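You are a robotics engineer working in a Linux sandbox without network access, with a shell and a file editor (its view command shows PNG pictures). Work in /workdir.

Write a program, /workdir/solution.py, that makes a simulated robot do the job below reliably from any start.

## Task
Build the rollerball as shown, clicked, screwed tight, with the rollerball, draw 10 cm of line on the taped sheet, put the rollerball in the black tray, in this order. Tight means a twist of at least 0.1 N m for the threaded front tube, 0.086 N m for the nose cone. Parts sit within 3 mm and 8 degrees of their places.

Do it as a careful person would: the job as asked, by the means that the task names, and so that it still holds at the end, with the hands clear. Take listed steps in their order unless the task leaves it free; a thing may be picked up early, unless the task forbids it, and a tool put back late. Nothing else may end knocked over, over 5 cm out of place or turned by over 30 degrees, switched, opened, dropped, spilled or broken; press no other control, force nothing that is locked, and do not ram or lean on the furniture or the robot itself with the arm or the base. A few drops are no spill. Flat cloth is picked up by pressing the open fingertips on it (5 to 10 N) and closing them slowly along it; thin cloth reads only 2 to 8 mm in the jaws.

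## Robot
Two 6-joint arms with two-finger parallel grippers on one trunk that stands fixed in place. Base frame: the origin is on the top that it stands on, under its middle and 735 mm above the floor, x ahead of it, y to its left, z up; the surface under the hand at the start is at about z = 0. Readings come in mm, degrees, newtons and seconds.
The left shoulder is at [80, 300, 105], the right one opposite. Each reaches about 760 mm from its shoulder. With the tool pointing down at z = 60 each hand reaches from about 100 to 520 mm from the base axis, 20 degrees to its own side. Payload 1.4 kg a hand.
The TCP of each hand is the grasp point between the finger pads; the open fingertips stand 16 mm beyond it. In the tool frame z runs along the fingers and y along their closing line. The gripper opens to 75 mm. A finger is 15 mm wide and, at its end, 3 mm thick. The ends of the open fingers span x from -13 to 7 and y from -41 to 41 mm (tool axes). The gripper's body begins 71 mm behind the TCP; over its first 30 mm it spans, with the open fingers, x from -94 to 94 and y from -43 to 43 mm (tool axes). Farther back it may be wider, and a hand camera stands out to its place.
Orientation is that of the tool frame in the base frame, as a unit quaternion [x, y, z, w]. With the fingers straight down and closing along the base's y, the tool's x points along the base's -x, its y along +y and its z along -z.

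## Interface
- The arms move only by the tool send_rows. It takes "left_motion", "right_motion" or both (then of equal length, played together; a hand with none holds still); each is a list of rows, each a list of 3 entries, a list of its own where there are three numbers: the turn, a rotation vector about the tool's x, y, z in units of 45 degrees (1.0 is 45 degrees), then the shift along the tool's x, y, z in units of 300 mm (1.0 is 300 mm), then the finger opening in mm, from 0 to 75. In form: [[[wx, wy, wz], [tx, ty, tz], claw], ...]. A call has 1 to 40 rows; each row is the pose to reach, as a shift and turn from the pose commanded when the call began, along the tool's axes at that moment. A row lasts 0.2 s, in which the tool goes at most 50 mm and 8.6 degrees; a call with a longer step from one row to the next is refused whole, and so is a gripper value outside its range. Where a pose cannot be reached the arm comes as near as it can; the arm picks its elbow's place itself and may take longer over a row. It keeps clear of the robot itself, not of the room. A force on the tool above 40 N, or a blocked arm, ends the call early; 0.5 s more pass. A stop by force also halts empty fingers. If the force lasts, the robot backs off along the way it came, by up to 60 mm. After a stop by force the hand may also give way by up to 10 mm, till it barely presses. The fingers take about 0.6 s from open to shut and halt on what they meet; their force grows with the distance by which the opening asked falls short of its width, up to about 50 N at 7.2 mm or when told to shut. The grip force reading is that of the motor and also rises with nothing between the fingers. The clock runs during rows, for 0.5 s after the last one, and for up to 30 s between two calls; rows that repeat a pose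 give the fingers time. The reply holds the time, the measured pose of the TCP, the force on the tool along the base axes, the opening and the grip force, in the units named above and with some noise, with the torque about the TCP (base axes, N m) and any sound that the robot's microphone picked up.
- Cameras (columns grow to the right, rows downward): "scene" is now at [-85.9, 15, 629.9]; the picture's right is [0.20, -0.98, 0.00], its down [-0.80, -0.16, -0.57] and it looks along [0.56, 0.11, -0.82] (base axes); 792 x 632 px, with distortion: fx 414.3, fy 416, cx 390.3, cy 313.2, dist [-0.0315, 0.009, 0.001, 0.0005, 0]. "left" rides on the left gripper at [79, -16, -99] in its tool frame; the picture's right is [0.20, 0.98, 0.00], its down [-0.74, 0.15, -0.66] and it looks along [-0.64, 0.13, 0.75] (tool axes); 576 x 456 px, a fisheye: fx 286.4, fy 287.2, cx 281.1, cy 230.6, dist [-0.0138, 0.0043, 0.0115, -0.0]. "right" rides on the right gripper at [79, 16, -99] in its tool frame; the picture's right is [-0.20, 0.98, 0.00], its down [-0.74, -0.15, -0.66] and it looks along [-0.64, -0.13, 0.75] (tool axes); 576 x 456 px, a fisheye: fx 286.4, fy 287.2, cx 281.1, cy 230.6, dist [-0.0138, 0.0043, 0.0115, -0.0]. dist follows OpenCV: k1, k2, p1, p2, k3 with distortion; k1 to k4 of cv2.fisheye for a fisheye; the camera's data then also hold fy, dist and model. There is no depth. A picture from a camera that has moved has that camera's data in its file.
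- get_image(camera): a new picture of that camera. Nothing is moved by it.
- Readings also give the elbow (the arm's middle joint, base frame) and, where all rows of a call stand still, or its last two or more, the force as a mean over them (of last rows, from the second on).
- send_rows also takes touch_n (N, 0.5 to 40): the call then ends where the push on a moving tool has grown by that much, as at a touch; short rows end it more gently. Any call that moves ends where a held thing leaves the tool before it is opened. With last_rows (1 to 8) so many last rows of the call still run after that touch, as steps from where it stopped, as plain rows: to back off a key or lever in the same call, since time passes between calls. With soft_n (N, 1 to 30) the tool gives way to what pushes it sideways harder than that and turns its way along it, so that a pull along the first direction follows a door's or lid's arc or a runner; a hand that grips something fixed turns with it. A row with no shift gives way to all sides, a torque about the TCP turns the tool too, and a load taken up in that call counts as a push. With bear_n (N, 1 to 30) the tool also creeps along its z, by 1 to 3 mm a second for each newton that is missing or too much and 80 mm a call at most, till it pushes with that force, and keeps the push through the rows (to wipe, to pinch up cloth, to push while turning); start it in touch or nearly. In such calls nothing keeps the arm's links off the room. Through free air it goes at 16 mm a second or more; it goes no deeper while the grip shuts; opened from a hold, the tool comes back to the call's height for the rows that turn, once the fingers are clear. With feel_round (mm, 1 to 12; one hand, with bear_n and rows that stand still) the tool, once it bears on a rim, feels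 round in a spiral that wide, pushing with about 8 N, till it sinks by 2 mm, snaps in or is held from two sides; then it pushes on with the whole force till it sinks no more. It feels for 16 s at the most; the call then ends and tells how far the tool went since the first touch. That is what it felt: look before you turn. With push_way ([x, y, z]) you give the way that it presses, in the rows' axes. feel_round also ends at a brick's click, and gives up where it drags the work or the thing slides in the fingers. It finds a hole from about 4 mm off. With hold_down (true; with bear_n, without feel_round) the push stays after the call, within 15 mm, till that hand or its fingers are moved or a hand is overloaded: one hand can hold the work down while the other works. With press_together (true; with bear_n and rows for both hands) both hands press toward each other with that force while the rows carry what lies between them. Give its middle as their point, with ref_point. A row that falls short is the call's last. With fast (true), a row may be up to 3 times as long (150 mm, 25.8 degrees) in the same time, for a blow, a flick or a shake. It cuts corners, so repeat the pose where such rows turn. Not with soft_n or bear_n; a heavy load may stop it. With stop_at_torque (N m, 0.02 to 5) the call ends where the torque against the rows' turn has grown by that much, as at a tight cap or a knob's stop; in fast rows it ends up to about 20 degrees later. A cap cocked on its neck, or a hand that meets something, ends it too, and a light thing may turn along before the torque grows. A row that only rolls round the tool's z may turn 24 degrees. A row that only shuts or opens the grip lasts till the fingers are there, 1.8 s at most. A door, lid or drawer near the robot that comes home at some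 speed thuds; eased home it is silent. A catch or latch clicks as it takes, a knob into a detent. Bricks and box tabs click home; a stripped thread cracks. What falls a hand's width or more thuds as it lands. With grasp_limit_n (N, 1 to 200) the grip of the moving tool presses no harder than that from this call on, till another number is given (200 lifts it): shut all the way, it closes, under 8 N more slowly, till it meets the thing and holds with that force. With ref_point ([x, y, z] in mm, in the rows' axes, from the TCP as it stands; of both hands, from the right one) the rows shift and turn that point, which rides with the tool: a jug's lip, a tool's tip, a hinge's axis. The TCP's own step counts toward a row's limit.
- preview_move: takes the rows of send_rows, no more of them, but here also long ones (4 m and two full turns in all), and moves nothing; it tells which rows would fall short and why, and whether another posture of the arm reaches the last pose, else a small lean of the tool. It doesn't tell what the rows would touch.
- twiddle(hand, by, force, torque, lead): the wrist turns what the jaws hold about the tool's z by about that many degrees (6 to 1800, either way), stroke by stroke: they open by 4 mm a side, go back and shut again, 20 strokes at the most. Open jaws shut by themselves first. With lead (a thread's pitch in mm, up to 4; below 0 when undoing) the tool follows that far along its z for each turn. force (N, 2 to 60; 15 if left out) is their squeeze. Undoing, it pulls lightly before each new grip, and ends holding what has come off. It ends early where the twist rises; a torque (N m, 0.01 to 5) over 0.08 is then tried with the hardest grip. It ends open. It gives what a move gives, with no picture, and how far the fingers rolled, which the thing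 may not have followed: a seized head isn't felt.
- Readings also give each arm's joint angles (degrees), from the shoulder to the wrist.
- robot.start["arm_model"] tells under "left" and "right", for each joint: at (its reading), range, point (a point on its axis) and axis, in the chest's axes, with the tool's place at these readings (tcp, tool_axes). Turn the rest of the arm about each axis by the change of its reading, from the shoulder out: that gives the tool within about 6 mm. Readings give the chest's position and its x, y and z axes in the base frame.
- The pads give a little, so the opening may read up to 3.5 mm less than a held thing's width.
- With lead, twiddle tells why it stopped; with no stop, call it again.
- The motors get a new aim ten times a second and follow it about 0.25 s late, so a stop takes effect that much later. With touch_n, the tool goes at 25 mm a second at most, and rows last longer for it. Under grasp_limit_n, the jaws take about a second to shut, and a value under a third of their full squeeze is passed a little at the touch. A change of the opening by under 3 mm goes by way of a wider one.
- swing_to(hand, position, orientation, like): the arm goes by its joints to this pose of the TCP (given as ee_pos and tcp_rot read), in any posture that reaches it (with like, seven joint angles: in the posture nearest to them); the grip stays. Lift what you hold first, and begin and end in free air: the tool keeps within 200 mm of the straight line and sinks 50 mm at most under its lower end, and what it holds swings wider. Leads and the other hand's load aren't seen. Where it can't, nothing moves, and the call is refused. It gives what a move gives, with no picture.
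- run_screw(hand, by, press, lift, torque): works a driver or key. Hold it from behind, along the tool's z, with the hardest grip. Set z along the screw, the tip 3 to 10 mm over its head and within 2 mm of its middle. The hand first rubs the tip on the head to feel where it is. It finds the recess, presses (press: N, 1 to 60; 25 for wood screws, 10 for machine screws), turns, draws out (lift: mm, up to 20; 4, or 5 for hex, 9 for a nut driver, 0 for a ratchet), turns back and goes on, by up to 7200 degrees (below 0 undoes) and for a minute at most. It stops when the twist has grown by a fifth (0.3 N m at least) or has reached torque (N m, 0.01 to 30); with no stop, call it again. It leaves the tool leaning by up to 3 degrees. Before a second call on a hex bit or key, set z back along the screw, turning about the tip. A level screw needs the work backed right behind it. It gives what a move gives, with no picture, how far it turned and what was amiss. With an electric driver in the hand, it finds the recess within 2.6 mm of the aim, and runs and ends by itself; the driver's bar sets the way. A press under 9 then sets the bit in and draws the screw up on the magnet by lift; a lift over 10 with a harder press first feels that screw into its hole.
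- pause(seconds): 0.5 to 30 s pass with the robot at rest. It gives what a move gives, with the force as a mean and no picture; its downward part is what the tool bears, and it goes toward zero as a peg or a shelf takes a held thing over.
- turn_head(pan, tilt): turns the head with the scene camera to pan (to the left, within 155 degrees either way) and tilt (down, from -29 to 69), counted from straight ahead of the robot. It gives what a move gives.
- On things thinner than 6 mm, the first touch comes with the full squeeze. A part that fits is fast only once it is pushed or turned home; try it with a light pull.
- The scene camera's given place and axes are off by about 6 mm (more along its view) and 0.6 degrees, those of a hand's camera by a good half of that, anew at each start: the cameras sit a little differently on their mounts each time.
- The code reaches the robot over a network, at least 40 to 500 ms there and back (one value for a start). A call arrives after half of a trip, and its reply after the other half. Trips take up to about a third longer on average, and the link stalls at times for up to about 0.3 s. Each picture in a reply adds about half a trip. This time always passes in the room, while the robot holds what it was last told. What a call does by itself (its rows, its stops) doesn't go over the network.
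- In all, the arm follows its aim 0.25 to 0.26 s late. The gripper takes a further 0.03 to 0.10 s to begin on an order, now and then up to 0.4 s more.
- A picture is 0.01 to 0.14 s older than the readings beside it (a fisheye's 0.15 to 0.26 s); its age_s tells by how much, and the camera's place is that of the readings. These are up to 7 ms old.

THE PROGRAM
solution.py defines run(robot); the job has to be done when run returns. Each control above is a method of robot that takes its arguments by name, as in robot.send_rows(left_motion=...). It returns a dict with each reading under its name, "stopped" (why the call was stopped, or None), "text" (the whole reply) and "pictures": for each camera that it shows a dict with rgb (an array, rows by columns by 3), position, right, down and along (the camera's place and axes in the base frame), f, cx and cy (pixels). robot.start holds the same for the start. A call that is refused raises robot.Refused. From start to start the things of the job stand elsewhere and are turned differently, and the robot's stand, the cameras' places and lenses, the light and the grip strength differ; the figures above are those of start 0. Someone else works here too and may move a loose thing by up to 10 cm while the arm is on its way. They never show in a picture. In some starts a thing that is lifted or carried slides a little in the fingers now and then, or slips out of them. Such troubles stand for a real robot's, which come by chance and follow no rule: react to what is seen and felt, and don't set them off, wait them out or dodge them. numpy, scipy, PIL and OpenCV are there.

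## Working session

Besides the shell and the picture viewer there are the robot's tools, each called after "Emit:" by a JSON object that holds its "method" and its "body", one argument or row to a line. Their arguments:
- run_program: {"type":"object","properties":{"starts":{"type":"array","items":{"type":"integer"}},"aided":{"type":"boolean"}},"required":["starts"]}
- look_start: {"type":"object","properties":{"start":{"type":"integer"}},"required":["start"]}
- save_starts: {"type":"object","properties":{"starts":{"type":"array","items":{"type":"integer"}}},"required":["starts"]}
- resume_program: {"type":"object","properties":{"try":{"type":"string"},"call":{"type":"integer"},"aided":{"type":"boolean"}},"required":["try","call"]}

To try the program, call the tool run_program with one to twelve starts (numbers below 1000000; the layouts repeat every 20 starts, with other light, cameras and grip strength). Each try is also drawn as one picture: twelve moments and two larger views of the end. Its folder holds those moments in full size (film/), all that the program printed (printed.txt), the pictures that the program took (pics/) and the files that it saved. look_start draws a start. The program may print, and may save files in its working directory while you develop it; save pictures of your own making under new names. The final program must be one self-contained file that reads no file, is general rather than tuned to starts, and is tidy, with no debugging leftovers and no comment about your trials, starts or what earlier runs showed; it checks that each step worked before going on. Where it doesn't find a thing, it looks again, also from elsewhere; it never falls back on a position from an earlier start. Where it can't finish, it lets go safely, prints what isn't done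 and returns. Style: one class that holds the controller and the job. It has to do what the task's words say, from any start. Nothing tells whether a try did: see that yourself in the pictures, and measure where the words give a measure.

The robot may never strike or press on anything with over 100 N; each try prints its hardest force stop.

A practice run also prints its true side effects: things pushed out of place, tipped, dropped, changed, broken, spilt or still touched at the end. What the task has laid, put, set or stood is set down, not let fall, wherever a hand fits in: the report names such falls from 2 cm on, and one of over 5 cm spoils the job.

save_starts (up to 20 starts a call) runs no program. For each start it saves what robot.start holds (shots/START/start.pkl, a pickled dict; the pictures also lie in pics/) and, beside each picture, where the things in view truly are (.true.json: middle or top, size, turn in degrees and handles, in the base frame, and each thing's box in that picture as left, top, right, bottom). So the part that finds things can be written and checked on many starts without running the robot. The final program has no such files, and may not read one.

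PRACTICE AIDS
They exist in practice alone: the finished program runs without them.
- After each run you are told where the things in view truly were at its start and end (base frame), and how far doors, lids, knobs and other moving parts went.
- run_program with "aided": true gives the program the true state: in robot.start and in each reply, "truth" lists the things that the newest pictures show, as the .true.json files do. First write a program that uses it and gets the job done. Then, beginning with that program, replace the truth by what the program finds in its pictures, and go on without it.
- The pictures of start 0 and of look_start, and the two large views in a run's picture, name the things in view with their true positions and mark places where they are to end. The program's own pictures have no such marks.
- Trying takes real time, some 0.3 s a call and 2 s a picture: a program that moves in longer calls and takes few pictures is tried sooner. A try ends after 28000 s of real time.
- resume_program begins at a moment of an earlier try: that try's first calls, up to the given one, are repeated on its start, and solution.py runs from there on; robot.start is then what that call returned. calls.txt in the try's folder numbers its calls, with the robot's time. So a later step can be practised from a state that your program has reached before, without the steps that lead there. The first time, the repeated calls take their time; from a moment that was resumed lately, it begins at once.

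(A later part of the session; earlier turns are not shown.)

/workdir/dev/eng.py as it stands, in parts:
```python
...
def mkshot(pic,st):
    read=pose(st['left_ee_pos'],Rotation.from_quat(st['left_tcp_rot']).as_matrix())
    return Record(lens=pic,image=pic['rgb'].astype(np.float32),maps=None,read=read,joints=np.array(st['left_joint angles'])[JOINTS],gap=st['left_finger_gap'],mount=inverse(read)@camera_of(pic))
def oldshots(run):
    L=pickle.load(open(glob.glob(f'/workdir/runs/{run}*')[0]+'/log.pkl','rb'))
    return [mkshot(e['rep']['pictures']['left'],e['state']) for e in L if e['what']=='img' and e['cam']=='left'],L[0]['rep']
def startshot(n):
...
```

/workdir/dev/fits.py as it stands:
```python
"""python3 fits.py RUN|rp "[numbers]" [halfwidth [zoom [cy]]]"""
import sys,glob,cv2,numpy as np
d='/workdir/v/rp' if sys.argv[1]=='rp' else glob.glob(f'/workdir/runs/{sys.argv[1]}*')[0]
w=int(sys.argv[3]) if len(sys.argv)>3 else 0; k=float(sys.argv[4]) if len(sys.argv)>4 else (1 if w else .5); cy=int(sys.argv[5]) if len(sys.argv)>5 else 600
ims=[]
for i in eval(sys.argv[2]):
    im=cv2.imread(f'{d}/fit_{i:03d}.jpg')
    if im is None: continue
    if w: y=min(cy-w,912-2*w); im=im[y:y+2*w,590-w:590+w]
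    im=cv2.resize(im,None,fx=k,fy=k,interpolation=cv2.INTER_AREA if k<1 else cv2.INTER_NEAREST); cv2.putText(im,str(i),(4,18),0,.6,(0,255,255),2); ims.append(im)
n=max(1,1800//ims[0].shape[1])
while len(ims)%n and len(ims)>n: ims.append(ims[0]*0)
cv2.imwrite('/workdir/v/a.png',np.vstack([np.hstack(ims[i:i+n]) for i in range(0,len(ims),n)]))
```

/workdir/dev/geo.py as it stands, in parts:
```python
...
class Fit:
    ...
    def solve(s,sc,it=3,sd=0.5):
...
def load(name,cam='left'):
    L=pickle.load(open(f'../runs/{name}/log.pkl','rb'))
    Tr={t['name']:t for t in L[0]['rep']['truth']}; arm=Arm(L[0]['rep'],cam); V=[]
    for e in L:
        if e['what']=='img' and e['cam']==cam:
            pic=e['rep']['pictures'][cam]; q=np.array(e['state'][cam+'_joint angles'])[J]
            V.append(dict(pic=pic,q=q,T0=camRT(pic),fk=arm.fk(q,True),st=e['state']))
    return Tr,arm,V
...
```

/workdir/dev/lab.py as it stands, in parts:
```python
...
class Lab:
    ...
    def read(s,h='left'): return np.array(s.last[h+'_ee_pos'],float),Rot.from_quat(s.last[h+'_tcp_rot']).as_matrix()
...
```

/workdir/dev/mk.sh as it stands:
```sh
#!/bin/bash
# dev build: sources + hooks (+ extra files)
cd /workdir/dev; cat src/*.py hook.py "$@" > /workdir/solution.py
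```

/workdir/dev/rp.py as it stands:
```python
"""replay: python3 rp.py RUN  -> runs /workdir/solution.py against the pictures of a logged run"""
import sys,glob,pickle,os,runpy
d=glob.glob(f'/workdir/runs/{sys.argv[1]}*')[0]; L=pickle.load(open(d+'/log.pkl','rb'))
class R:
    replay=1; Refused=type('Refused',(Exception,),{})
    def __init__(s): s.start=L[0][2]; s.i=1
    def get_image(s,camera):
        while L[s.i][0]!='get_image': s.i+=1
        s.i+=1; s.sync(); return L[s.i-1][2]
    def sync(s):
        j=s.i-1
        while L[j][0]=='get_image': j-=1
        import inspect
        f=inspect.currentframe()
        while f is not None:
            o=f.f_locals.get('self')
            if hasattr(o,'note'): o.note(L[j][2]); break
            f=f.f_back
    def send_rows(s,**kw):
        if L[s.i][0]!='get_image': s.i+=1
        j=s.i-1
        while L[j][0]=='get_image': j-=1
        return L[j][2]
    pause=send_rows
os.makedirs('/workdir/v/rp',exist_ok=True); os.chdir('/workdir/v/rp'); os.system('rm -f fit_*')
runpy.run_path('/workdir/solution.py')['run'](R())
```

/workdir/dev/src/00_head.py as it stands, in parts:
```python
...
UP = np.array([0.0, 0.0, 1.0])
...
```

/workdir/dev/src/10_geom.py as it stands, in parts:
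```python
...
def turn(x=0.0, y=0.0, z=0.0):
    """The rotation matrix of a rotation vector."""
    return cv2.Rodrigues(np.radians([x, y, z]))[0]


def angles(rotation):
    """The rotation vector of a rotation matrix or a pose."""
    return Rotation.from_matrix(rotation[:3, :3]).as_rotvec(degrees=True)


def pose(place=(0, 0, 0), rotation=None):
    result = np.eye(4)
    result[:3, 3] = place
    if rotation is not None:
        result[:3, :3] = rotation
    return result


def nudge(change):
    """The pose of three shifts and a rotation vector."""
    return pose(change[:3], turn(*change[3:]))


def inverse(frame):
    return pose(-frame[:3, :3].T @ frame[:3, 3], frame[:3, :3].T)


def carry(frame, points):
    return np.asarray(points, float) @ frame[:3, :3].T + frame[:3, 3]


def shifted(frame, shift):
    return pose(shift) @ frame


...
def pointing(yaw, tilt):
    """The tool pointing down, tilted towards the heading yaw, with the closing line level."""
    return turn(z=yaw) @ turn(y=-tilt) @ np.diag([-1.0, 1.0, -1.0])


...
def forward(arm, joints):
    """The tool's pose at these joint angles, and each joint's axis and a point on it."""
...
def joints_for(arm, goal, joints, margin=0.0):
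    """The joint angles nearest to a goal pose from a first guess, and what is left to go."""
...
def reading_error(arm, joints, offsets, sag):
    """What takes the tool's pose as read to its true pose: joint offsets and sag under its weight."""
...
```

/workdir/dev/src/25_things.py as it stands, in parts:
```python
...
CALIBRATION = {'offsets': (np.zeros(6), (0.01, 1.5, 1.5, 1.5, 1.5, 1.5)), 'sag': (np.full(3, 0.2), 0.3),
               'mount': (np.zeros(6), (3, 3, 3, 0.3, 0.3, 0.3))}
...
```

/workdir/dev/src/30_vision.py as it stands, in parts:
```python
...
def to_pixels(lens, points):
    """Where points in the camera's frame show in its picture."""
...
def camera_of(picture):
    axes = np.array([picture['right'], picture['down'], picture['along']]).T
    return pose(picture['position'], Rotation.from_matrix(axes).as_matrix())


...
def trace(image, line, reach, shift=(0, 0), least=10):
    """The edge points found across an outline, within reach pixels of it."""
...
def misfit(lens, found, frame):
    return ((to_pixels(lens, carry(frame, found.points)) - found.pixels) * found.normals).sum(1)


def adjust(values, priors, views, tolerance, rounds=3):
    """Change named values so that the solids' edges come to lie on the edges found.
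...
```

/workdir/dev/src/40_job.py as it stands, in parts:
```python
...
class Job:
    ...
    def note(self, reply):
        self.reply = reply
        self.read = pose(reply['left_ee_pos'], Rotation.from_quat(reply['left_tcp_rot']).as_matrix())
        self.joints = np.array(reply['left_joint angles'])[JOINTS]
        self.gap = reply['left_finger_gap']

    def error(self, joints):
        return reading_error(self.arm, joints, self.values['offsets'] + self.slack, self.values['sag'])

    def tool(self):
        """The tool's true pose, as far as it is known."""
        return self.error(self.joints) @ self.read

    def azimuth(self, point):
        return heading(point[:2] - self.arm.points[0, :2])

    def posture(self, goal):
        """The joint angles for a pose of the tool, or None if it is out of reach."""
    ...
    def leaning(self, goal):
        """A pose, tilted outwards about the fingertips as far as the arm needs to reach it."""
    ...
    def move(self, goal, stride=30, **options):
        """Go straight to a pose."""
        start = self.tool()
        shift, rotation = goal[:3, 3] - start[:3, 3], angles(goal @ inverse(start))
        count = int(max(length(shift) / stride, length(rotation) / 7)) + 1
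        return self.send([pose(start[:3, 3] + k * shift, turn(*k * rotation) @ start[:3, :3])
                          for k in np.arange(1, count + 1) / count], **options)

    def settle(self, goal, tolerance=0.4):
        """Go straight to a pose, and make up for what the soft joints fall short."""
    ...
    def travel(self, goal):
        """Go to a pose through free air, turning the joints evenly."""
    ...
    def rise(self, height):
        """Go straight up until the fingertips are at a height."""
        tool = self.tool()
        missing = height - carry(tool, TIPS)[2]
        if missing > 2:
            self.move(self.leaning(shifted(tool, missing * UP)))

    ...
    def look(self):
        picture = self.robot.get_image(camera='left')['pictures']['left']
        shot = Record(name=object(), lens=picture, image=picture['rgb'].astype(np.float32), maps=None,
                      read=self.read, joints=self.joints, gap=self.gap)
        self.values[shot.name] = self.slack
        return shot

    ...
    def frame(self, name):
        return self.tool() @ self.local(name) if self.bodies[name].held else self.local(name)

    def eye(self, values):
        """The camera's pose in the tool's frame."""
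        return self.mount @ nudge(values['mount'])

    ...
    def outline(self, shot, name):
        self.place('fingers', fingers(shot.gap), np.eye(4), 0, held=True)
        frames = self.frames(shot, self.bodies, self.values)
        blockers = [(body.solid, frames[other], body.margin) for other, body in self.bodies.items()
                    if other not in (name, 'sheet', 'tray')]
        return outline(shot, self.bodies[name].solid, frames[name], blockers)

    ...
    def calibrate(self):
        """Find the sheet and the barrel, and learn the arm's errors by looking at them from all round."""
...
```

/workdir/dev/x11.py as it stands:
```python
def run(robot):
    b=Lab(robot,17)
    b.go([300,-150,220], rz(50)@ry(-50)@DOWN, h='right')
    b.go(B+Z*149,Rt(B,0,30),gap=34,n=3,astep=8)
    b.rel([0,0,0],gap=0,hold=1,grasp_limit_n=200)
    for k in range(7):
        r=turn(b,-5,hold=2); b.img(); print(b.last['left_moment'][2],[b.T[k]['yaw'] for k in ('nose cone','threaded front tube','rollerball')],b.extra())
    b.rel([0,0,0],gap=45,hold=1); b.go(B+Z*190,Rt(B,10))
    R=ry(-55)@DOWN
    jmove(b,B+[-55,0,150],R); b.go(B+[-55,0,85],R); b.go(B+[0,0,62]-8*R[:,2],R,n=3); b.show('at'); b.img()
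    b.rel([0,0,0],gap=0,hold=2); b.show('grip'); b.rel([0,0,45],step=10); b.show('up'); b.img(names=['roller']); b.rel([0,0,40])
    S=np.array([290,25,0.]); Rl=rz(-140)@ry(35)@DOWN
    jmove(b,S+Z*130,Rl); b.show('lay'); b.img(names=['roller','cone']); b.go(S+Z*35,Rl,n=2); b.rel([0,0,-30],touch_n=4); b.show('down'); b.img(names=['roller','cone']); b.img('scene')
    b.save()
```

```bash
cd /workdir/dev; cat > y3.py <<'EOF'
from scipy.optimize import least_squares
class Dev(Dev):
    def fit(self,shots,names,*a,**kw):
        if len(shots)>1: self.cal=shots
        return Job.fit(self,shots,names,*a,**kw)
def MAIN(job):
    job.calibrate(); names=['sheet','holder','fingers']; D=[]
    for s in job.cal:
        F={n:trace(s.image,job.outline(s,n),1.5) for n in names}
        D.append(dict(lens={k:v for k,v in s.lens.items() if k!='rgb'},joints=s.joints,read=s.read,found={n:vars(f) for n,f in F.items()},slack=job.values[s.name]))
    pickle.dump((D,vars(job.arm),job.mount,{k:job.values[k] for k in CALIBRATION},job.frame('sheet'),job.frame('holder')),open(f'/workdir/v/cal_{sys.argv[1]}.pkl','wb'))
EOF
./mk.sh y3.py; (for r in 022_start0 022_start13; do python3 rp.py $r > /dev/null 2>&1; done) & (for r in 022_start19 022_start6; do python3 rp.py $r > /dev/null 2>&1; done); wait
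cat > c1.py <<'EOF'
from eng import *
from scipy.optimize import least_squares
def go(run,opt):
    D,arm,mount,cal,Fs,Fh=pickle.load(open(f'/workdir/v/cal_{run}.pkl','rb')); arm=Record(**arm); n=len(D)
    P=dict(offsets=(cal['offsets'],*CALIBRATION['offsets']),sag=(cal['sag'],*CALIBRATION['sag']),mount=(cal['mount'],*CALIBRATION['mount']),
           sheet=(np.zeros(6),0,np.array([30,30,1.5,*[2 if 'st' in opt else .01]*2,10])),holder=(np.zeros(6),0,np.array([30,30,1.5,.01,.01,10])),
           lens=(np.zeros(5),0,np.array([5,5,5,5,.03])*(1 if 'lens' in opt else 1e-3)),bias=(np.zeros(3),0,1 if 'bias' in opt else 1e-3),
           base=(np.zeros(2),0,2 if 'base' in opt else 1e-3),gain=(np.zeros(6),0,.02 if 'gain' in opt else 1e-5),size=(np.zeros(2),0,.01 if 'size' in opt else 1e-5))
    for i,d in enumerate(D): P[i]=(d['slack'],0,.2)
    sl={};o=0
    for k,v in P.items(): sl[k]=slice(o,o+len(v[0])); o+=len(v[0])
    x0=np.concatenate([v[0] for v in P.values()]); mu=np.concatenate([np.broadcast_to(v[1],len(v[0])) for v in P.values()]); sg=np.concatenate([np.broadcast_to(v[2],len(v[0])) for v in P.values()])
    qm=np.mean([d['joints'] for d in D],0)
    def rv(x,i):
        d=D[i]; v={k:x[s] for k,s in sl.items()}; eye=mount@nudge(v['mount'])
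        cam=pose((0,0,0),turn(*v['base']))@reading_error(arm,d['joints'],v['offsets']+v[i]+v['gain']*(d['joints']-qm),v['sag'])@d['read']@eye; W=inverse(cam)
        L=dict(d['lens']); l=v['lens']; L['f']+=l[0]; L['fy']+=l[0]+l[1]*.2; L['cx']+=l[2]; L['cy']+=l[3]; L['dist']=L['dist']+[l[4],0,0,0]
        out=[]
        for j,(nme,F) in enumerate((('sheet',W@Fs@nudge(v['sheet'])),('holder',W@Fh@nudge(v['holder'])),('fingers',inverse(eye)))):
            f=Record(**d['found'][nme])
            if not len(f.points): continue
            if nme=='sheet': f.points=f.points*np.r_[1+v['size'],1]
            r=misfit(L,f,F)
            if nme=='sheet': r=r+v['bias'][0]*np.sign(((f.pixels-to_pixels(L,F[:3,3]))*f.normals).sum(1))
            out.append(r)
        return np.concatenate(out)
    x=x0.copy()
    for it in range(4):
        N=np.diag(sg**-2.); g=(x-mu)/sg**2; R=[]
        for i in range(n):
            ix=np.r_[:sl['size'].stop,sl[i]]; r=rv(x,i); Jm=np.array([(rv(x+1e-4*(np.arange(o)==j),i)-r)*1e4 for j in ix]); w=1/(1+(r/.5)**2)/.7**2
            N[np.ix_(ix,ix)]+=(Jm*w)@Jm.T; g[ix]+=(Jm*w)@r; R.append(r)
        x-=np.linalg.solve(N,g)
    R=np.concatenate(R); S=np.array([x[sl[i]] for i in range(n)])
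    print(run,opt,'px',np.median(abs(R)).round(3),'cost',round(np.log1p((R/.5)**2).sum()*.25/.49+(((x-mu)/sg)**2).sum()),'slack',np.sqrt((S**2).mean(0)),*(f'{k} {x[sl[k]]*(100 if k in("gain","size") else 1)}' for k in ('lens','bias','base','gain','size') if k in opt),x[sl['sheet']][3:5] if 'st' in opt else '')
    return x,sl,S,D
if __name__=='__main__':
  for run in ('022_start13','022_start0'):
    for opt in ([],['lens'],['bias','size'],['st'],['base'],['gain']): go(run,opt)
EOF
python3 c1.py
```

```text
022_start13 [] px 0.154 cost 761 slack [0.36 0.3  0.2  0.31 0.44 0.21] 
022_start13 ['lens'] px 0.147 cost 732 slack [0.36 0.28 0.18 0.29 0.41 0.22] lens [ 3.23 -5.91 -1.14 -0.12 -0.  ] 
022_start13 ['bias', 'size'] px 0.147 cost 747 slack [0.36 0.29 0.19 0.3  0.44 0.21] bias [0.5 0.  0. ] size [-0.39 -0.6 ] 
022_start13 ['st'] px 0.153 cost 748 slack [0.36 0.28 0.19 0.3  0.45 0.2 ] [-0.44  0.32]
022_start13 ['base'] px 0.154 cost 760 slack [0.36 0.29 0.19 0.31 0.44 0.21] base [0.26 0.05] 
022_start13 ['gain'] px 0.146 cost 728 slack [0.32 0.28 0.14 0.22 0.39 0.18] gain [ 0.72 -2.51 -2.66 -0.21  2.52 -0.28] 
022_start0 [] px 0.133 cost 554 slack [0.09 0.23 0.08 0.2  0.09 0.08] 
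022_start0 ['lens'] px 0.122 cost 541 slack [0.08 0.23 0.08 0.21 0.1  0.08] lens [ 2.05 -1.15  0.22  2.16 -0.  ] 
022_start0 ['bias', 'size'] px 0.125 cost 541 slack [0.09 0.23 0.09 0.21 0.09 0.08] bias [0.32 0.   0.  ] size [-0.22 -0.16] 
022_start0 ['st'] px 0.123 cost 533 slack [0.09 0.22 0.08 0.21 0.1  0.07] [-0.54  0.28]
022_start0 ['base'] px 0.132 cost 553 slack [0.09 0.23 0.07 0.21 0.09 0.07] base [ 0.12 -0.24] 
022_start0 ['gain'] px 0.134 cost 552 slack [0.09 0.22 0.08 0.19 0.08 0.08] gain [-0.33 -0.31  0.3   1.6  -0.09 -0.13] 
```

```bash
cd /workdir/dev; cat > c2.py <<'EOF'
from eng import *
for run in ('022_start13','022_start0'):
    L=pickle.load(open(f'/workdir/runs/{run}/log.pkl','rb')); s0=mkshot(L[0][2]['pictures']['left'],L[0][2])
    for i,e in enumerate(L[:24]):
        if e[0]=='get_image':
            s=mkshot(e[2]['pictures']['left'],L[i-1][2]); A=s.read@s0.mount; B=camera_of(s.lens)
            print(B[:3,3]-A[:3,3],angles(B@inverse(A)),s.lens['age_s'],L[i-1][2]['time'],e[2].get('time'),e[2]['text'][:60].replace('\n',' '),L[i-1][2]['left_contact_force'],L[i-1][2]['left_moment'])
EOF
python3 c2.py
```

```text
[-0.24 -0.07 -0.04] [-0.02 -0.08  0.09] 0.201 4.0 None taken [0.1, -0.7, 1.0] [0.02, 0.01, 0.0]
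[-0.37 -0.07 -0.19] [-0.11  0.01 -0.14] 0.21 7.3 None taken [-0.6, 2.4, -2.1] [0.01, 0.0, -0.01]
[-0.81  0.63 -0.4 ] [-0.09  0.01 -0.1 ] 0.216 11.6 None taken [1.5, -2.5, 1.3] [0.0, 0.01, 0.02]
[-0.31  1.29 -0.07] [-0.22  0.11 -0.11] 0.201 14.7 None taken [0.0, 3.5, -1.1] [-0.01, 0.03, -0.01]
[0.27 0.06 0.16] [-0.03  0.02 -0.02] 0.224 23.0 None taken [-0.8, 1.3, -1.4] [-0.03, -0.04, -0.03]
[-0.04  0.11 -0.2 ] [-0.05 -0.09  0.02] 0.217 26.9 None taken [0.0, -0.9, 2.8] [0.04, 0.02, 0.03]
[-0.12  0.25 -0.37] [-0.02 -0.06 -0.  ] 0.21 31.5 None taken [0.1, 0.9, -1.5] [0.02, -0.03, 0.0]
[-0.9   1.   -0.29] [-0.13  0.01  0.05] 0.205 42.8 None taken [-0.1, 1.9, -1.2] [-0.01, 0.01, 0.04]
[-0.7   0.22 -0.1 ] [ 0.   -0.07 -0.02] 0.212 47.8 None taken [-0.6, -0.1, 0.0] [-0.02, 0.01, -0.01]
[-0.33  0.21 -0.19] [-0.09  0.07 -0.09] 0.229 51.9 None taken [-0.5, 0.2, -1.3] [-0.01, 0.01, 0.0]
[-0.33 -0.49  0.09] [ 0.04 -0.04  0.03] 0.215 4.0 None taken [1.6, -1.1, 1.9] [0.01, -0.02, -0.01]
[-0.23 -0.49  0.03] [-0.02  0.03 -0.04] 0.209 7.5 None taken [-1.4, 2.3, -0.8] [0.03, 0.03, 0.0]
[-1.57 -0.6   0.3 ] [ 0.1  -0.09 -0.03] 0.205 11.9 None taken [1.8, -1.3, 1.4] [0.01, 0.02, 0.01]
[-1.23 -0.25 -0.5 ] [0.01 0.01 0.01] 0.217 14.9 None taken [0.7, 0.9, -0.5] [-0.01, 0.01, -0.03]
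[-0.06  0.53 -0.12] [-0.06  0.04  0.04] 0.21 23.4 None taken [3.6, -3.6, 0.7] [-0.01, 0.0, -0.07]
[0.19 0.57 0.6 ] [-0.08  0.03 -0.07] 0.22 27.2 None taken [1.8, -0.6, 1.1] [-0.02, 0.02, 0.05]
[-0.02  0.68  0.06] [0.05 0.   0.05] 0.199 31.6 None taken [-1.2, -0.2, -1.3] [0.04, -0.06, 0.03]
[-0.92 -0.77 -0.04] [0.07 0.1  0.04] 0.198 42.6 None taken [-1.4, 0.7, -0.6] [0.01, 0.01, 0.01]
[-0.22 -0.09 -0.08] [-0.07  0.01  0.03] 0.218 48.0 None taken [-1.7, 0.9, -1.7] [-0.01, -0.01, 0.01]
[-0.08 -0.33  0.13] [-0.09  0.03 -0.02] 0.202 51.9 None taken [-2.3, 0.4, -2.4] [0.02, -0.01, 0.0]
```

```bash
cd /workdir/dev; cat > y4.py <<'EOF'
class Dev(Dev):
    def fit(self,*a,**kw): return Job.fit(self,*a,**kw)
def MAIN(job):
    job.calibrate()
    B=job.frame('holder')[:3,3]; G=pose(B+[0,0,150],pointing(job.azimuth(B),10)); job.travel(G); job.settle(G); q0=job.joints.copy(); job.slack=np.zeros(6); ref=[]
    def at(q): job.slack=np.zeros(6); return job.error(q)@forward(job.arm,q)[0]
    def meas(tag):
        s=job.look(); job.fit([s],['sheet','holder']); T=job.tool(); job.slack=np.zeros(6); T0=job.tool()
        print(tag,(job.joints-q0).round(1),'dpos',T[:3,3]-T0[:3,3],'dang',angles(T@inverse(T0)),'sl',job.values[s.name])
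    meas('0')
    for j in range(6):
        for sg in (1,-1):
            job.move(at(q0+sg*np.eye(6)[j]*(4 if j<3 else 8))); job.move(at(q0)); meas(f'J{j+1} from{sg:+d}')
            if j in(0,4) and sg>0: job.note(job.robot.pause(seconds=2)); meas('   pause ')
EOF
./mk.sh y4.py
```

```text
(no output)
```

Emit:
{"method": "run_program", "body": {
  "starts": [13],
  "aided": true
}}

```text
start 13: the program ran to its end; ended at 104 s after 71 calls; force stops 0; side effects: none; picture: runs/023_start13/film.png
truly, at the start (base frame, mm): brass balance weight middle [343.0, 254.0, 36.0], turned -78.0 degrees; red band middle [315.0, 383.0, 29.0], turned -78.0 degrees; black grip sleeve middle [385.0, 308.0, 39.0], turned -78.0 degrees; white ring middle [324.0, 340.0, 29.0], turned -78.0 degrees; ink refill middle [366.0, 394.0, 68.0], turned -78.0 degrees; threaded front tube middle [375.0, 351.0, 52.0], turned -78.0 degrees; nose cone middle [270.0, 227.0, 7.0], turned -47.0 degrees; rollerball middle [220.0, 110.0, 54.0], turned -90.0 degrees; taped sheet middle [240.0, -25.0, 0.0], its own corners [[152.0, 37.0, 0.0], [152.0, -87.0, 0.0], [328.0, -87.0, 0.0], [328.0, 37.0, 0.0]], 100% lying open; tray top [372.0, 58.0, 4.0], turned -91.0 degrees; flask cap middle [370.0, -310.0, 8.0], turned -90.0 degrees; pen parts board middle [355.0, 324.0, 18.0], turned -78.0 degrees; square water flask middle [370.0, -380.0, 31.0], turned -90.0 degrees; leaflet middle [557.0, 186.0, 133.0], turned -85.0 degrees; medium blue brush middle [273.0, -202.0, 18.0], turned -90.0 degrees; mixing dish middle [370.0, -460.0, 9.0], turned -90.0 degrees
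truly, at the end (base frame, mm): brass balance weight middle [343.0, 254.0, 36.0], turned -78.0 degrees; red band middle [315.0, 383.0, 29.0], turned -78.0 degrees; black grip sleeve middle [385.0, 308.0, 39.0], turned -78.0 degrees; white ring middle [324.0, 340.0, 29.0], turned -78.0 degrees; ink refill middle [366.0, 394.0, 68.0], turned -78.0 degrees; threaded front tube middle [375.0, 351.0, 52.0], turned -78.0 degrees; nose cone middle [270.0, 227.0, 7.0], turned -47.0 degrees; rollerball middle [220.0, 110.0, 54.0], turned -90.0 degrees; taped sheet middle [240.0, -25.0, 0.0], its own corners [[152.0, 37.0, 0.0], [152.0, -87.0, 0.0], [328.0, -87.0, 0.0], [328.0, 37.0, 0.0]], 100% lying open; tray top [372.0, 58.0, 4.0], turned -91.0 degrees; flask cap middle [370.0, -310.0, 8.0], turned -90.0 degrees; square water flask middle [370.0, -380.0, 31.0], turned -90.0 degrees; medium blue brush middle [273.0, -202.0, 18.0], turned -90.0 degrees; mixing dish middle [370.0, -460.0, 9.0], turned -90.0 degrees; leaflet middle [594.0, -395.0, 133.0], turned -90.0 degrees; black tray middle [372.0, 58.0, 8.0], turned -91.0 degrees
   rect 176 0.29   holder 3 0.53
slack rms [0.34 0.31 0.19 0.29 0.4  0.27]
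CAL [-0.    0.34 -0.5  -1.48 -1.43 -3.01] [-0.03  0.09  0.16] [-0.42 -0.96  1.99 -0.34  0.09 -0.34] holder [227.97 113.1    0.91] 1.4 sheet [251.35 -20.87   0.35]
0 [0. 0. 0. 0. 0. 0.] dpos [1.62 0.68 0.77] dang [-0.03 -0.49  0.18] sl [-0.15 -0.18 -0.01 -0.16  0.34 -0.02]
J1 from+1 [ 0.   0.2 -0.2  0.   0.1 -0.3] dpos [1.3  0.57 1.11] dang [-0.14 -0.47  0.12] sl [-0.13 -0.26 -0.01 -0.14  0.25 -0.06]
   pause  [ 0.   0.2 -0.2  0.   0.  -0.3] dpos [1.33 0.53 1.06] dang [-0.13 -0.48  0.12] sl [-0.12 -0.25 -0.01 -0.15  0.26 -0.05]
J1 from-1 [-0.2 -0.4  0.5 -0.3 -0.1  0.1] dpos [1.62 0.97 1.03] dang [-0.11 -0.47  0.31] sl [-0.24 -0.27  0.   -0.14  0.28  0.02]
J2 from+1 [ 0.  -0.1  0.2 -0.1 -0.1 -0.3] dpos [1.92 1.01 1.03] dang [-0.13 -0.47  0.34] sl [-0.31 -0.24 -0.02 -0.15  0.26 -0.01]
J2 from-1 [-0.3 -0.5  0.   0.1  0.1 -0.1] dpos [1.02 0.17 1.06] dang [-0.16 -0.44  0.02] sl [-0.05 -0.23 -0.03 -0.15  0.2  -0.07]
J3 from+1 [-0.2 -0.1  0.5 -0.1 -0.2  0.1] dpos [1.2  0.28 0.95] dang [-0.13 -0.43  0.05] sl [-0.09 -0.21 -0.03 -0.15  0.22 -0.07]
J3 from-1 [ 0.3  0.2 -0.1  0.   0.2 -0.1] dpos [1.88 1.11 1.13] dang [-0.15 -0.52  0.31] sl [-0.29 -0.3   0.02 -0.17  0.28 -0.03]
J4 from+1 [-0.3  0.3 -0.4  0.3 -0.3 -0.4] dpos [1.05 0.42 1.  ] dang [-0.15 -0.42  0.14] sl [-0.1  -0.25 -0.   -0.14  0.21 -0.  ]
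J4 from-1 [ 0.2 -0.4  0.4 -0.3  0.2  0.1] dpos [1.69 1.21 1.23] dang [-0.13 -0.49  0.34] sl [-0.29 -0.31  0.01 -0.12  0.28  0.  ]
J5 from+1 [ 0.  -0.4  0.3  0.3  0.6  0.2] dpos [1.8  0.99 1.09] dang [-0.1  -0.47  0.33] sl [-0.27 -0.23 -0.04 -0.12  0.29  0.01]
   pause  [ 0.  -0.5  0.3  0.3  0.6  0.2] dpos [1.77 0.91 0.99] dang [-0.09 -0.46  0.34] sl [-0.26 -0.2  -0.04 -0.13  0.29  0.03]
J5 from-1 [-0.2  0.5 -0.4 -0.2 -0.2 -0.3] dpos [0.91 0.51 1.24] dang [-0.17 -0.4   0.1 ] sl [-0.11 -0.29 -0.01 -0.09  0.18 -0.04]
J6 from+1 [ 0.  -0.4  0.4  0.   0.1  0.3] dpos [1.69 0.74 1.18] dang [-0.18 -0.52  0.18] sl [-0.22 -0.29 -0.01 -0.18  0.25 -0.09]
J6 from-1 [ 0.3 -0.2 -0.1  0.   0.2 -0.1] dpos [1.58 0.94 0.89] dang [-0.11 -0.42  0.31] sl [-0.25 -0.23  0.01 -0.14  0.24  0.01]
calls 72 pics 25 t 103.1 cpu 17
```

```bash
cd /workdir/dev; python3 fits.py 022_start13 "[3,5,7,9]" 0 0.78
```

```text
(no output)
```

View /workdir/v/a.png

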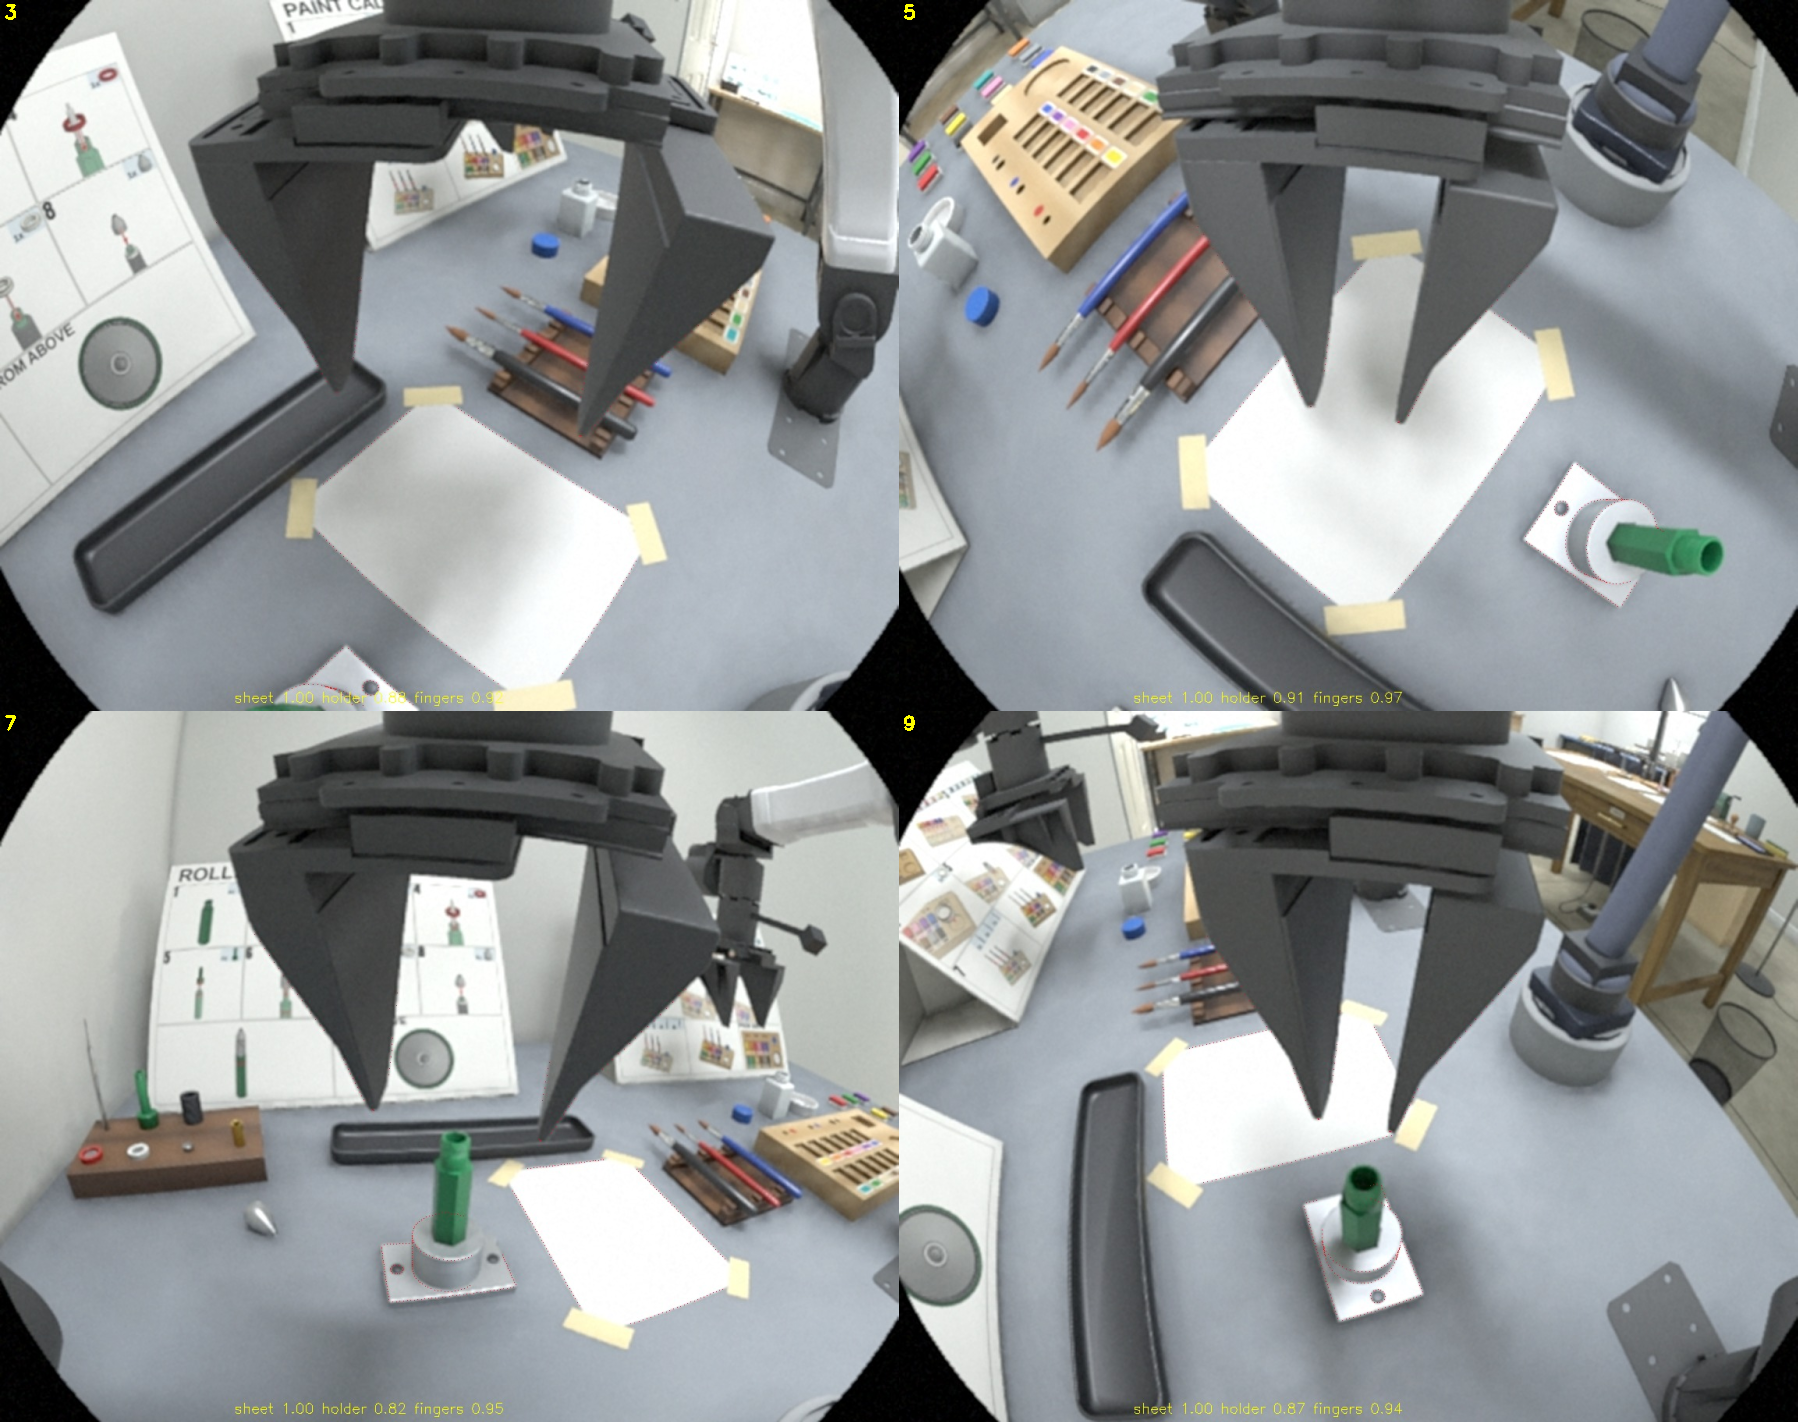

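```bash
cd /workdir/dev; cat > y5.py <<'EOF'
class Dev(Dev):
    def fit(self,*a,**kw): return Job.fit(self,*a,**kw)
def MAIN(job):
    job.calibrate(); rng=np.random.default_rng(1)
    B=job.frame('holder')[:3,3]; S=job.frame('sheet')[:3,3]; out=[]; job.opening=10.
    while len(out)<48:
        tgt=(B+S)/2; p=np.r_[B[:2]+rng.uniform((-70,-190),(130,130)),rng.uniform(150,215)]
        if p[1]<B[1]-70: p[2]=rng.uniform(70,200)
        G=pose(p,pointing(job.azimuth(p)+rng.uniform(-100,100),rng.uniform(-25,35)))
        if job.posture(G) is None: continue
        C=inverse(G@job.mount); P=np.r_[[B],[S+[x,y,0] for x in(-70,70) for y in(-50,50)]]; px=to_pixels(job.robot.start['pictures']['left'],carry(C,P))
        if not((px>(50,15))&(px<(520,280))).all(): continue
        if job.tool()[2,3]<150: job.rise(140)
        if p[2]<150: job.travel(job.leaning(shifted(G,(155-p[2])*UP)))
        job.travel(G); job.slack=np.zeros(6); s=job.look(); r=job.fit([s],['sheet','holder'],radius=12)
        F={n:trace(s.image,job.outline(s,n),1.5) for n in ('sheet','holder','fingers')}
        out.append(dict(lens={k:v for k,v in s.lens.items() if k!='rgb'},joints=s.joints,read=s.read,found={n:vars(f) for n,f in F.items()},slack=job.values[s.name],share=r))
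    pickle.dump((out,vars(job.arm),job.mount,{k:job.values[k] for k in CALIBRATION},job.frame('sheet'),job.frame('holder')),open('cal.pkl','wb'))
    print(np.sqrt(np.mean([d['slack']**2 for d in out],0)),min(min(d['share'].values()) for d in out))
EOF
./mk.sh y5.py
```

```text
(no output)
```

Emit:
{"method": "run_program", "body": {
  "starts": [13,0]
}}

```text
start 13: the program ran to its end; ended at 246 s after 147 calls; force stops 0; side effects: none; picture: runs/024_start13/film.png
truly, at the start (base frame, mm): brass balance weight middle [343.0, 254.0, 36.0], turned -78.0 degrees; red band middle [315.0, 383.0, 29.0], turned -78.0 degrees; black grip sleeve middle [385.0, 308.0, 39.0], turned -78.0 degrees; white ring middle [324.0, 340.0, 29.0], turned -78.0 degrees; ink refill middle [366.0, 394.0, 68.0], turned -78.0 degrees; threaded front tube middle [375.0, 351.0, 52.0], turned -78.0 degrees; nose cone middle [270.0, 227.0, 7.0], turned -47.0 degrees; rollerball middle [220.0, 110.0, 54.0], turned -90.0 degrees; taped sheet middle [240.0, -25.0, 0.0], its own corners [[152.0, 37.0, 0.0], [152.0, -87.0, 0.0], [328.0, -87.0, 0.0], [328.0, 37.0, 0.0]], 100% lying open; tray top [372.0, 58.0, 4.0], turned -91.0 degrees; flask cap middle [370.0, -310.0, 8.0], turned -90.0 degrees; pen parts board middle [355.0, 324.0, 18.0], turned -78.0 degrees; square water flask middle [370.0, -380.0, 31.0], turned -90.0 degrees; leaflet middle [557.0, 186.0, 133.0], turned -85.0 degrees; medium blue brush middle [273.0, -202.0, 18.0], turned -90.0 degrees; mixing dish middle [370.0, -460.0, 9.0], turned -90.0 degrees
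truly, at the end (base frame, mm): brass balance weight middle [343.0, 254.0, 36.0], turned -78.0 degrees; red band middle [315.0, 383.0, 29.0], turned -78.0 degrees; black grip sleeve middle [385.0, 308.0, 39.0], turned -78.0 degrees; white ring middle [324.0, 340.0, 29.0], turned -78.0 degrees; threaded front tube middle [375.0, 351.0, 52.0], turned -78.0 degrees; nose cone middle [270.0, 227.0, 7.0], turned -47.0 degrees; rollerball middle [220.0, 110.0, 54.0], turned -90.0 degrees; taped sheet middle [240.0, -25.0, 0.0], its own corners [[152.0, 37.0, 0.0], [152.0, -87.0, 0.0], [328.0, -87.0, 0.0], [328.0, 37.0, 0.0]], 100% lying open; tray top [372.0, 58.0, 4.0], turned -91.0 degrees; flask cap middle [370.0, -310.0, 8.0], turned -90.0 degrees; square water flask middle [370.0, -380.0, 31.0], turned -90.0 degrees; medium blue brush middle [273.0, -202.0, 18.0], turned -90.0 degrees; mixing dish middle [370.0, -460.0, 9.0], turned -90.0 degrees; leaflet middle [594.0, -395.0, 133.0], turned -90.0 degrees; thin red brush middle [273.0, -166.0, 17.0], turned -90.0 degrees; paint caddy middle [225.0, -390.0, 14.0], turned -90.0 degrees
   rect 176 0.29   holder 3 0.52
slack rms [0.3  0.21 0.13 0.29 0.31 0.19]
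CAL [-0.    0.41 -0.94 -1.4  -1.42 -3.03] [ 0.17 -0.09  0.51] [-0.39 -0.92  1.97 -0.32  0.07 -0.33] holder [230.84 109.85   0.99] 1.2 sheet [253.92 -24.13   0.46]
[0.33 0.33 0.13 0.35 0.33 0.38] 0.6635514018691588
calls 148 pics 58 t 245.4 cpu 36

start 0: the program ran to its end; ended at 271 s after 151 calls; force stops 0; side effects: none; picture: runs/024_start0/film.png
truly, at the start (base frame, mm): brass balance weight middle [238.0, 306.0, 36.0], turned -120.0 degrees; red band middle [304.0, 419.0, 29.0], turned -120.0 degrees; black grip sleeve middle [305.0, 317.0, 39.0], turned -120.0 degrees; white ring middle [282.0, 381.0, 29.0], turned -120.0 degrees; ink refill middle [349.0, 393.0, 68.0], turned -120.0 degrees; threaded front tube middle [327.0, 355.0, 52.0], turned -120.0 degrees; nose cone middle [260.0, 344.0, 39.0], turned -120.0 degrees; rollerball middle [270.0, 160.0, 54.0], turned -90.0 degrees; taped sheet middle [290.0, 25.0, 0.0], its own corners [[202.0, 87.0, 0.0], [202.0, -37.0, 0.0], [378.0, -37.0, 0.0], [378.0, 87.0, 0.0]], 100% lying open; tray top [421.0, 91.0, 4.0], turned -92.0 degrees; square water flask middle [420.0, -330.0, 31.0], turned -90.0 degrees; flask cap middle [420.0, -260.0, 8.0], turned -90.0 degrees; pen parts board middle [293.0, 349.0, 18.0], turned -120.0 degrees; mixing dish middle [420.0, -410.0, 9.0], turned -90.0 degrees; paint caddy middle [275.0, -340.0, 14.0], turned -90.0 degrees; leaflet middle [585.0, 228.0, 133.0], turned -91.0 degrees
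truly, at the end (base frame, mm): brass balance weight middle [238.0, 306.0, 36.0], turned -120.0 degrees; red band middle [304.0, 419.0, 29.0], turned -120.0 degrees; black grip sleeve middle [305.0, 317.0, 39.0], turned -120.0 degrees; white ring middle [282.0, 381.0, 29.0], turned -120.0 degrees; ink refill middle [349.0, 393.0, 68.0], turned -120.0 degrees; threaded front tube middle [327.0, 355.0, 52.0], turned -120.0 degrees; nose cone middle [260.0, 344.0, 39.0], turned -120.0 degrees; rollerball middle [270.0, 160.0, 54.0], turned -90.0 degrees; taped sheet middle [290.0, 25.0, 0.0], its own corners [[202.0, 87.0, 0.0], [202.0, -37.0, 0.0], [378.0, -37.0, 0.0], [378.0, 87.0, 0.0]], 100% lying open; tray top [421.0, 91.0, 4.0], turned -92.0 degrees; square water flask middle [420.0, -330.0, 31.0], turned -90.0 degrees; flask cap middle [420.0, -260.0, 8.0], turned -90.0 degrees; mixing dish middle [420.0, -410.0, 9.0], turned -90.0 degrees; paint caddy middle [275.0, -340.0, 14.0], turned -90.0 degrees; medium blue brush middle [323.0, -152.0, 18.0], turned -90.0 degrees; black tray middle [421.0, 91.0, 8.0], turned -92.0 degrees
   rect 176 0.31   holder 3 0.57
slack rms [0.13 0.11 0.14 0.16 0.12 0.15]
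CAL [-0.   -0.34  0.02  1.57 -1.43  2.05] [0.22 0.19 0.16] [ 1.97 -2.94 -4.6   0.06 -0.13  0.46] holder [262.85 155.15   0.2 ] -0.6 sheet [281.51  20.18   0.27]
[0.18 0.14 0.13 0.11 0.22 0.15] 0.7172995780590717
calls 152 pics 58 t 270.8 cpu 34
```

```bash
cd /workdir/dev; cat > c3.py <<'EOF'
from eng import *
import matplotlib; matplotlib.use('Agg'); import matplotlib.pyplot as plt
def errs(run,B):
    D,arm,mount,cal,Fs,Fh=pickle.load(open(f'/workdir/runs/{run}/cal.pkl','rb')); arm=Record(**arm); eye=mount@nudge(cal['mount'])
    Th=pose([*B,0]); Ts=Th@inverse(Fh)@Fs; Q=[];E=[];G=[]
    for d in D:
        v={'e':cal['offsets']+d['slack']}
        def fr(v):
            W=inverse(reading_error(arm,d['joints'],v['e'],np.zeros(3))@d['read']@eye); return {'sheet':W@Ts,'holder':W@Th}
        cam=Th@inverse(Fh)@reading_error(arm,d['joints'],cal['offsets']+d['slack'],cal['sag'])@d['read']@eye
        q,_=joints_for(Record(**{**vars(arm),'limits':arm.limits*1.2-[5,0]}),cam@inverse(eye)@inverse(d['read'])@forward(arm,d['joints'])[0],d['joints']); v['e']=q-d['joints']
        adjust(v,{'e':(np.zeros(6),50)},[Record(lens=d['lens'],names=['e'],frames=fr,found={k:Record(**d['found'][k]) for k in('sheet','holder')})],.5,5)
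        Q.append(d['joints']); E.append(v['e'])
    return np.array(Q),np.array(E),arm,D
if __name__=='__main__':
    f,ax=plt.subplots(4,6,figsize=(18,11))
    for r,(run,B) in enumerate((('024_start13',(220,110)),('024_start0',(270,160)))):
        Q,E,arm,D=errs(run,B); print(E.mean(0),E.std(0)); print(np.corrcoef(E.T,Q.T)[:6].round(1))
        for j in range(6): ax[2*r,j].scatter(Q[:,j],E[:,j],c=np.sign(np.diff(Q[:,j],prepend=0))); ax[2*r+1,j].plot(E[:,j],'.-')
    plt.tight_layout(); plt.savefig('/workdir/v/a.png',dpi=90)
EOF
python3 c3.py
```

```text
Traceback (most recent call last):
  File "/workdir/dev/c3.py", line 2, in <module>
    import matplotlib; matplotlib.use('Agg'); import matplotlib.pyplot as plt
    ^^^^^^^^^^^^^^^^^
ModuleNotFoundError: No module named 'matplotlib'
```

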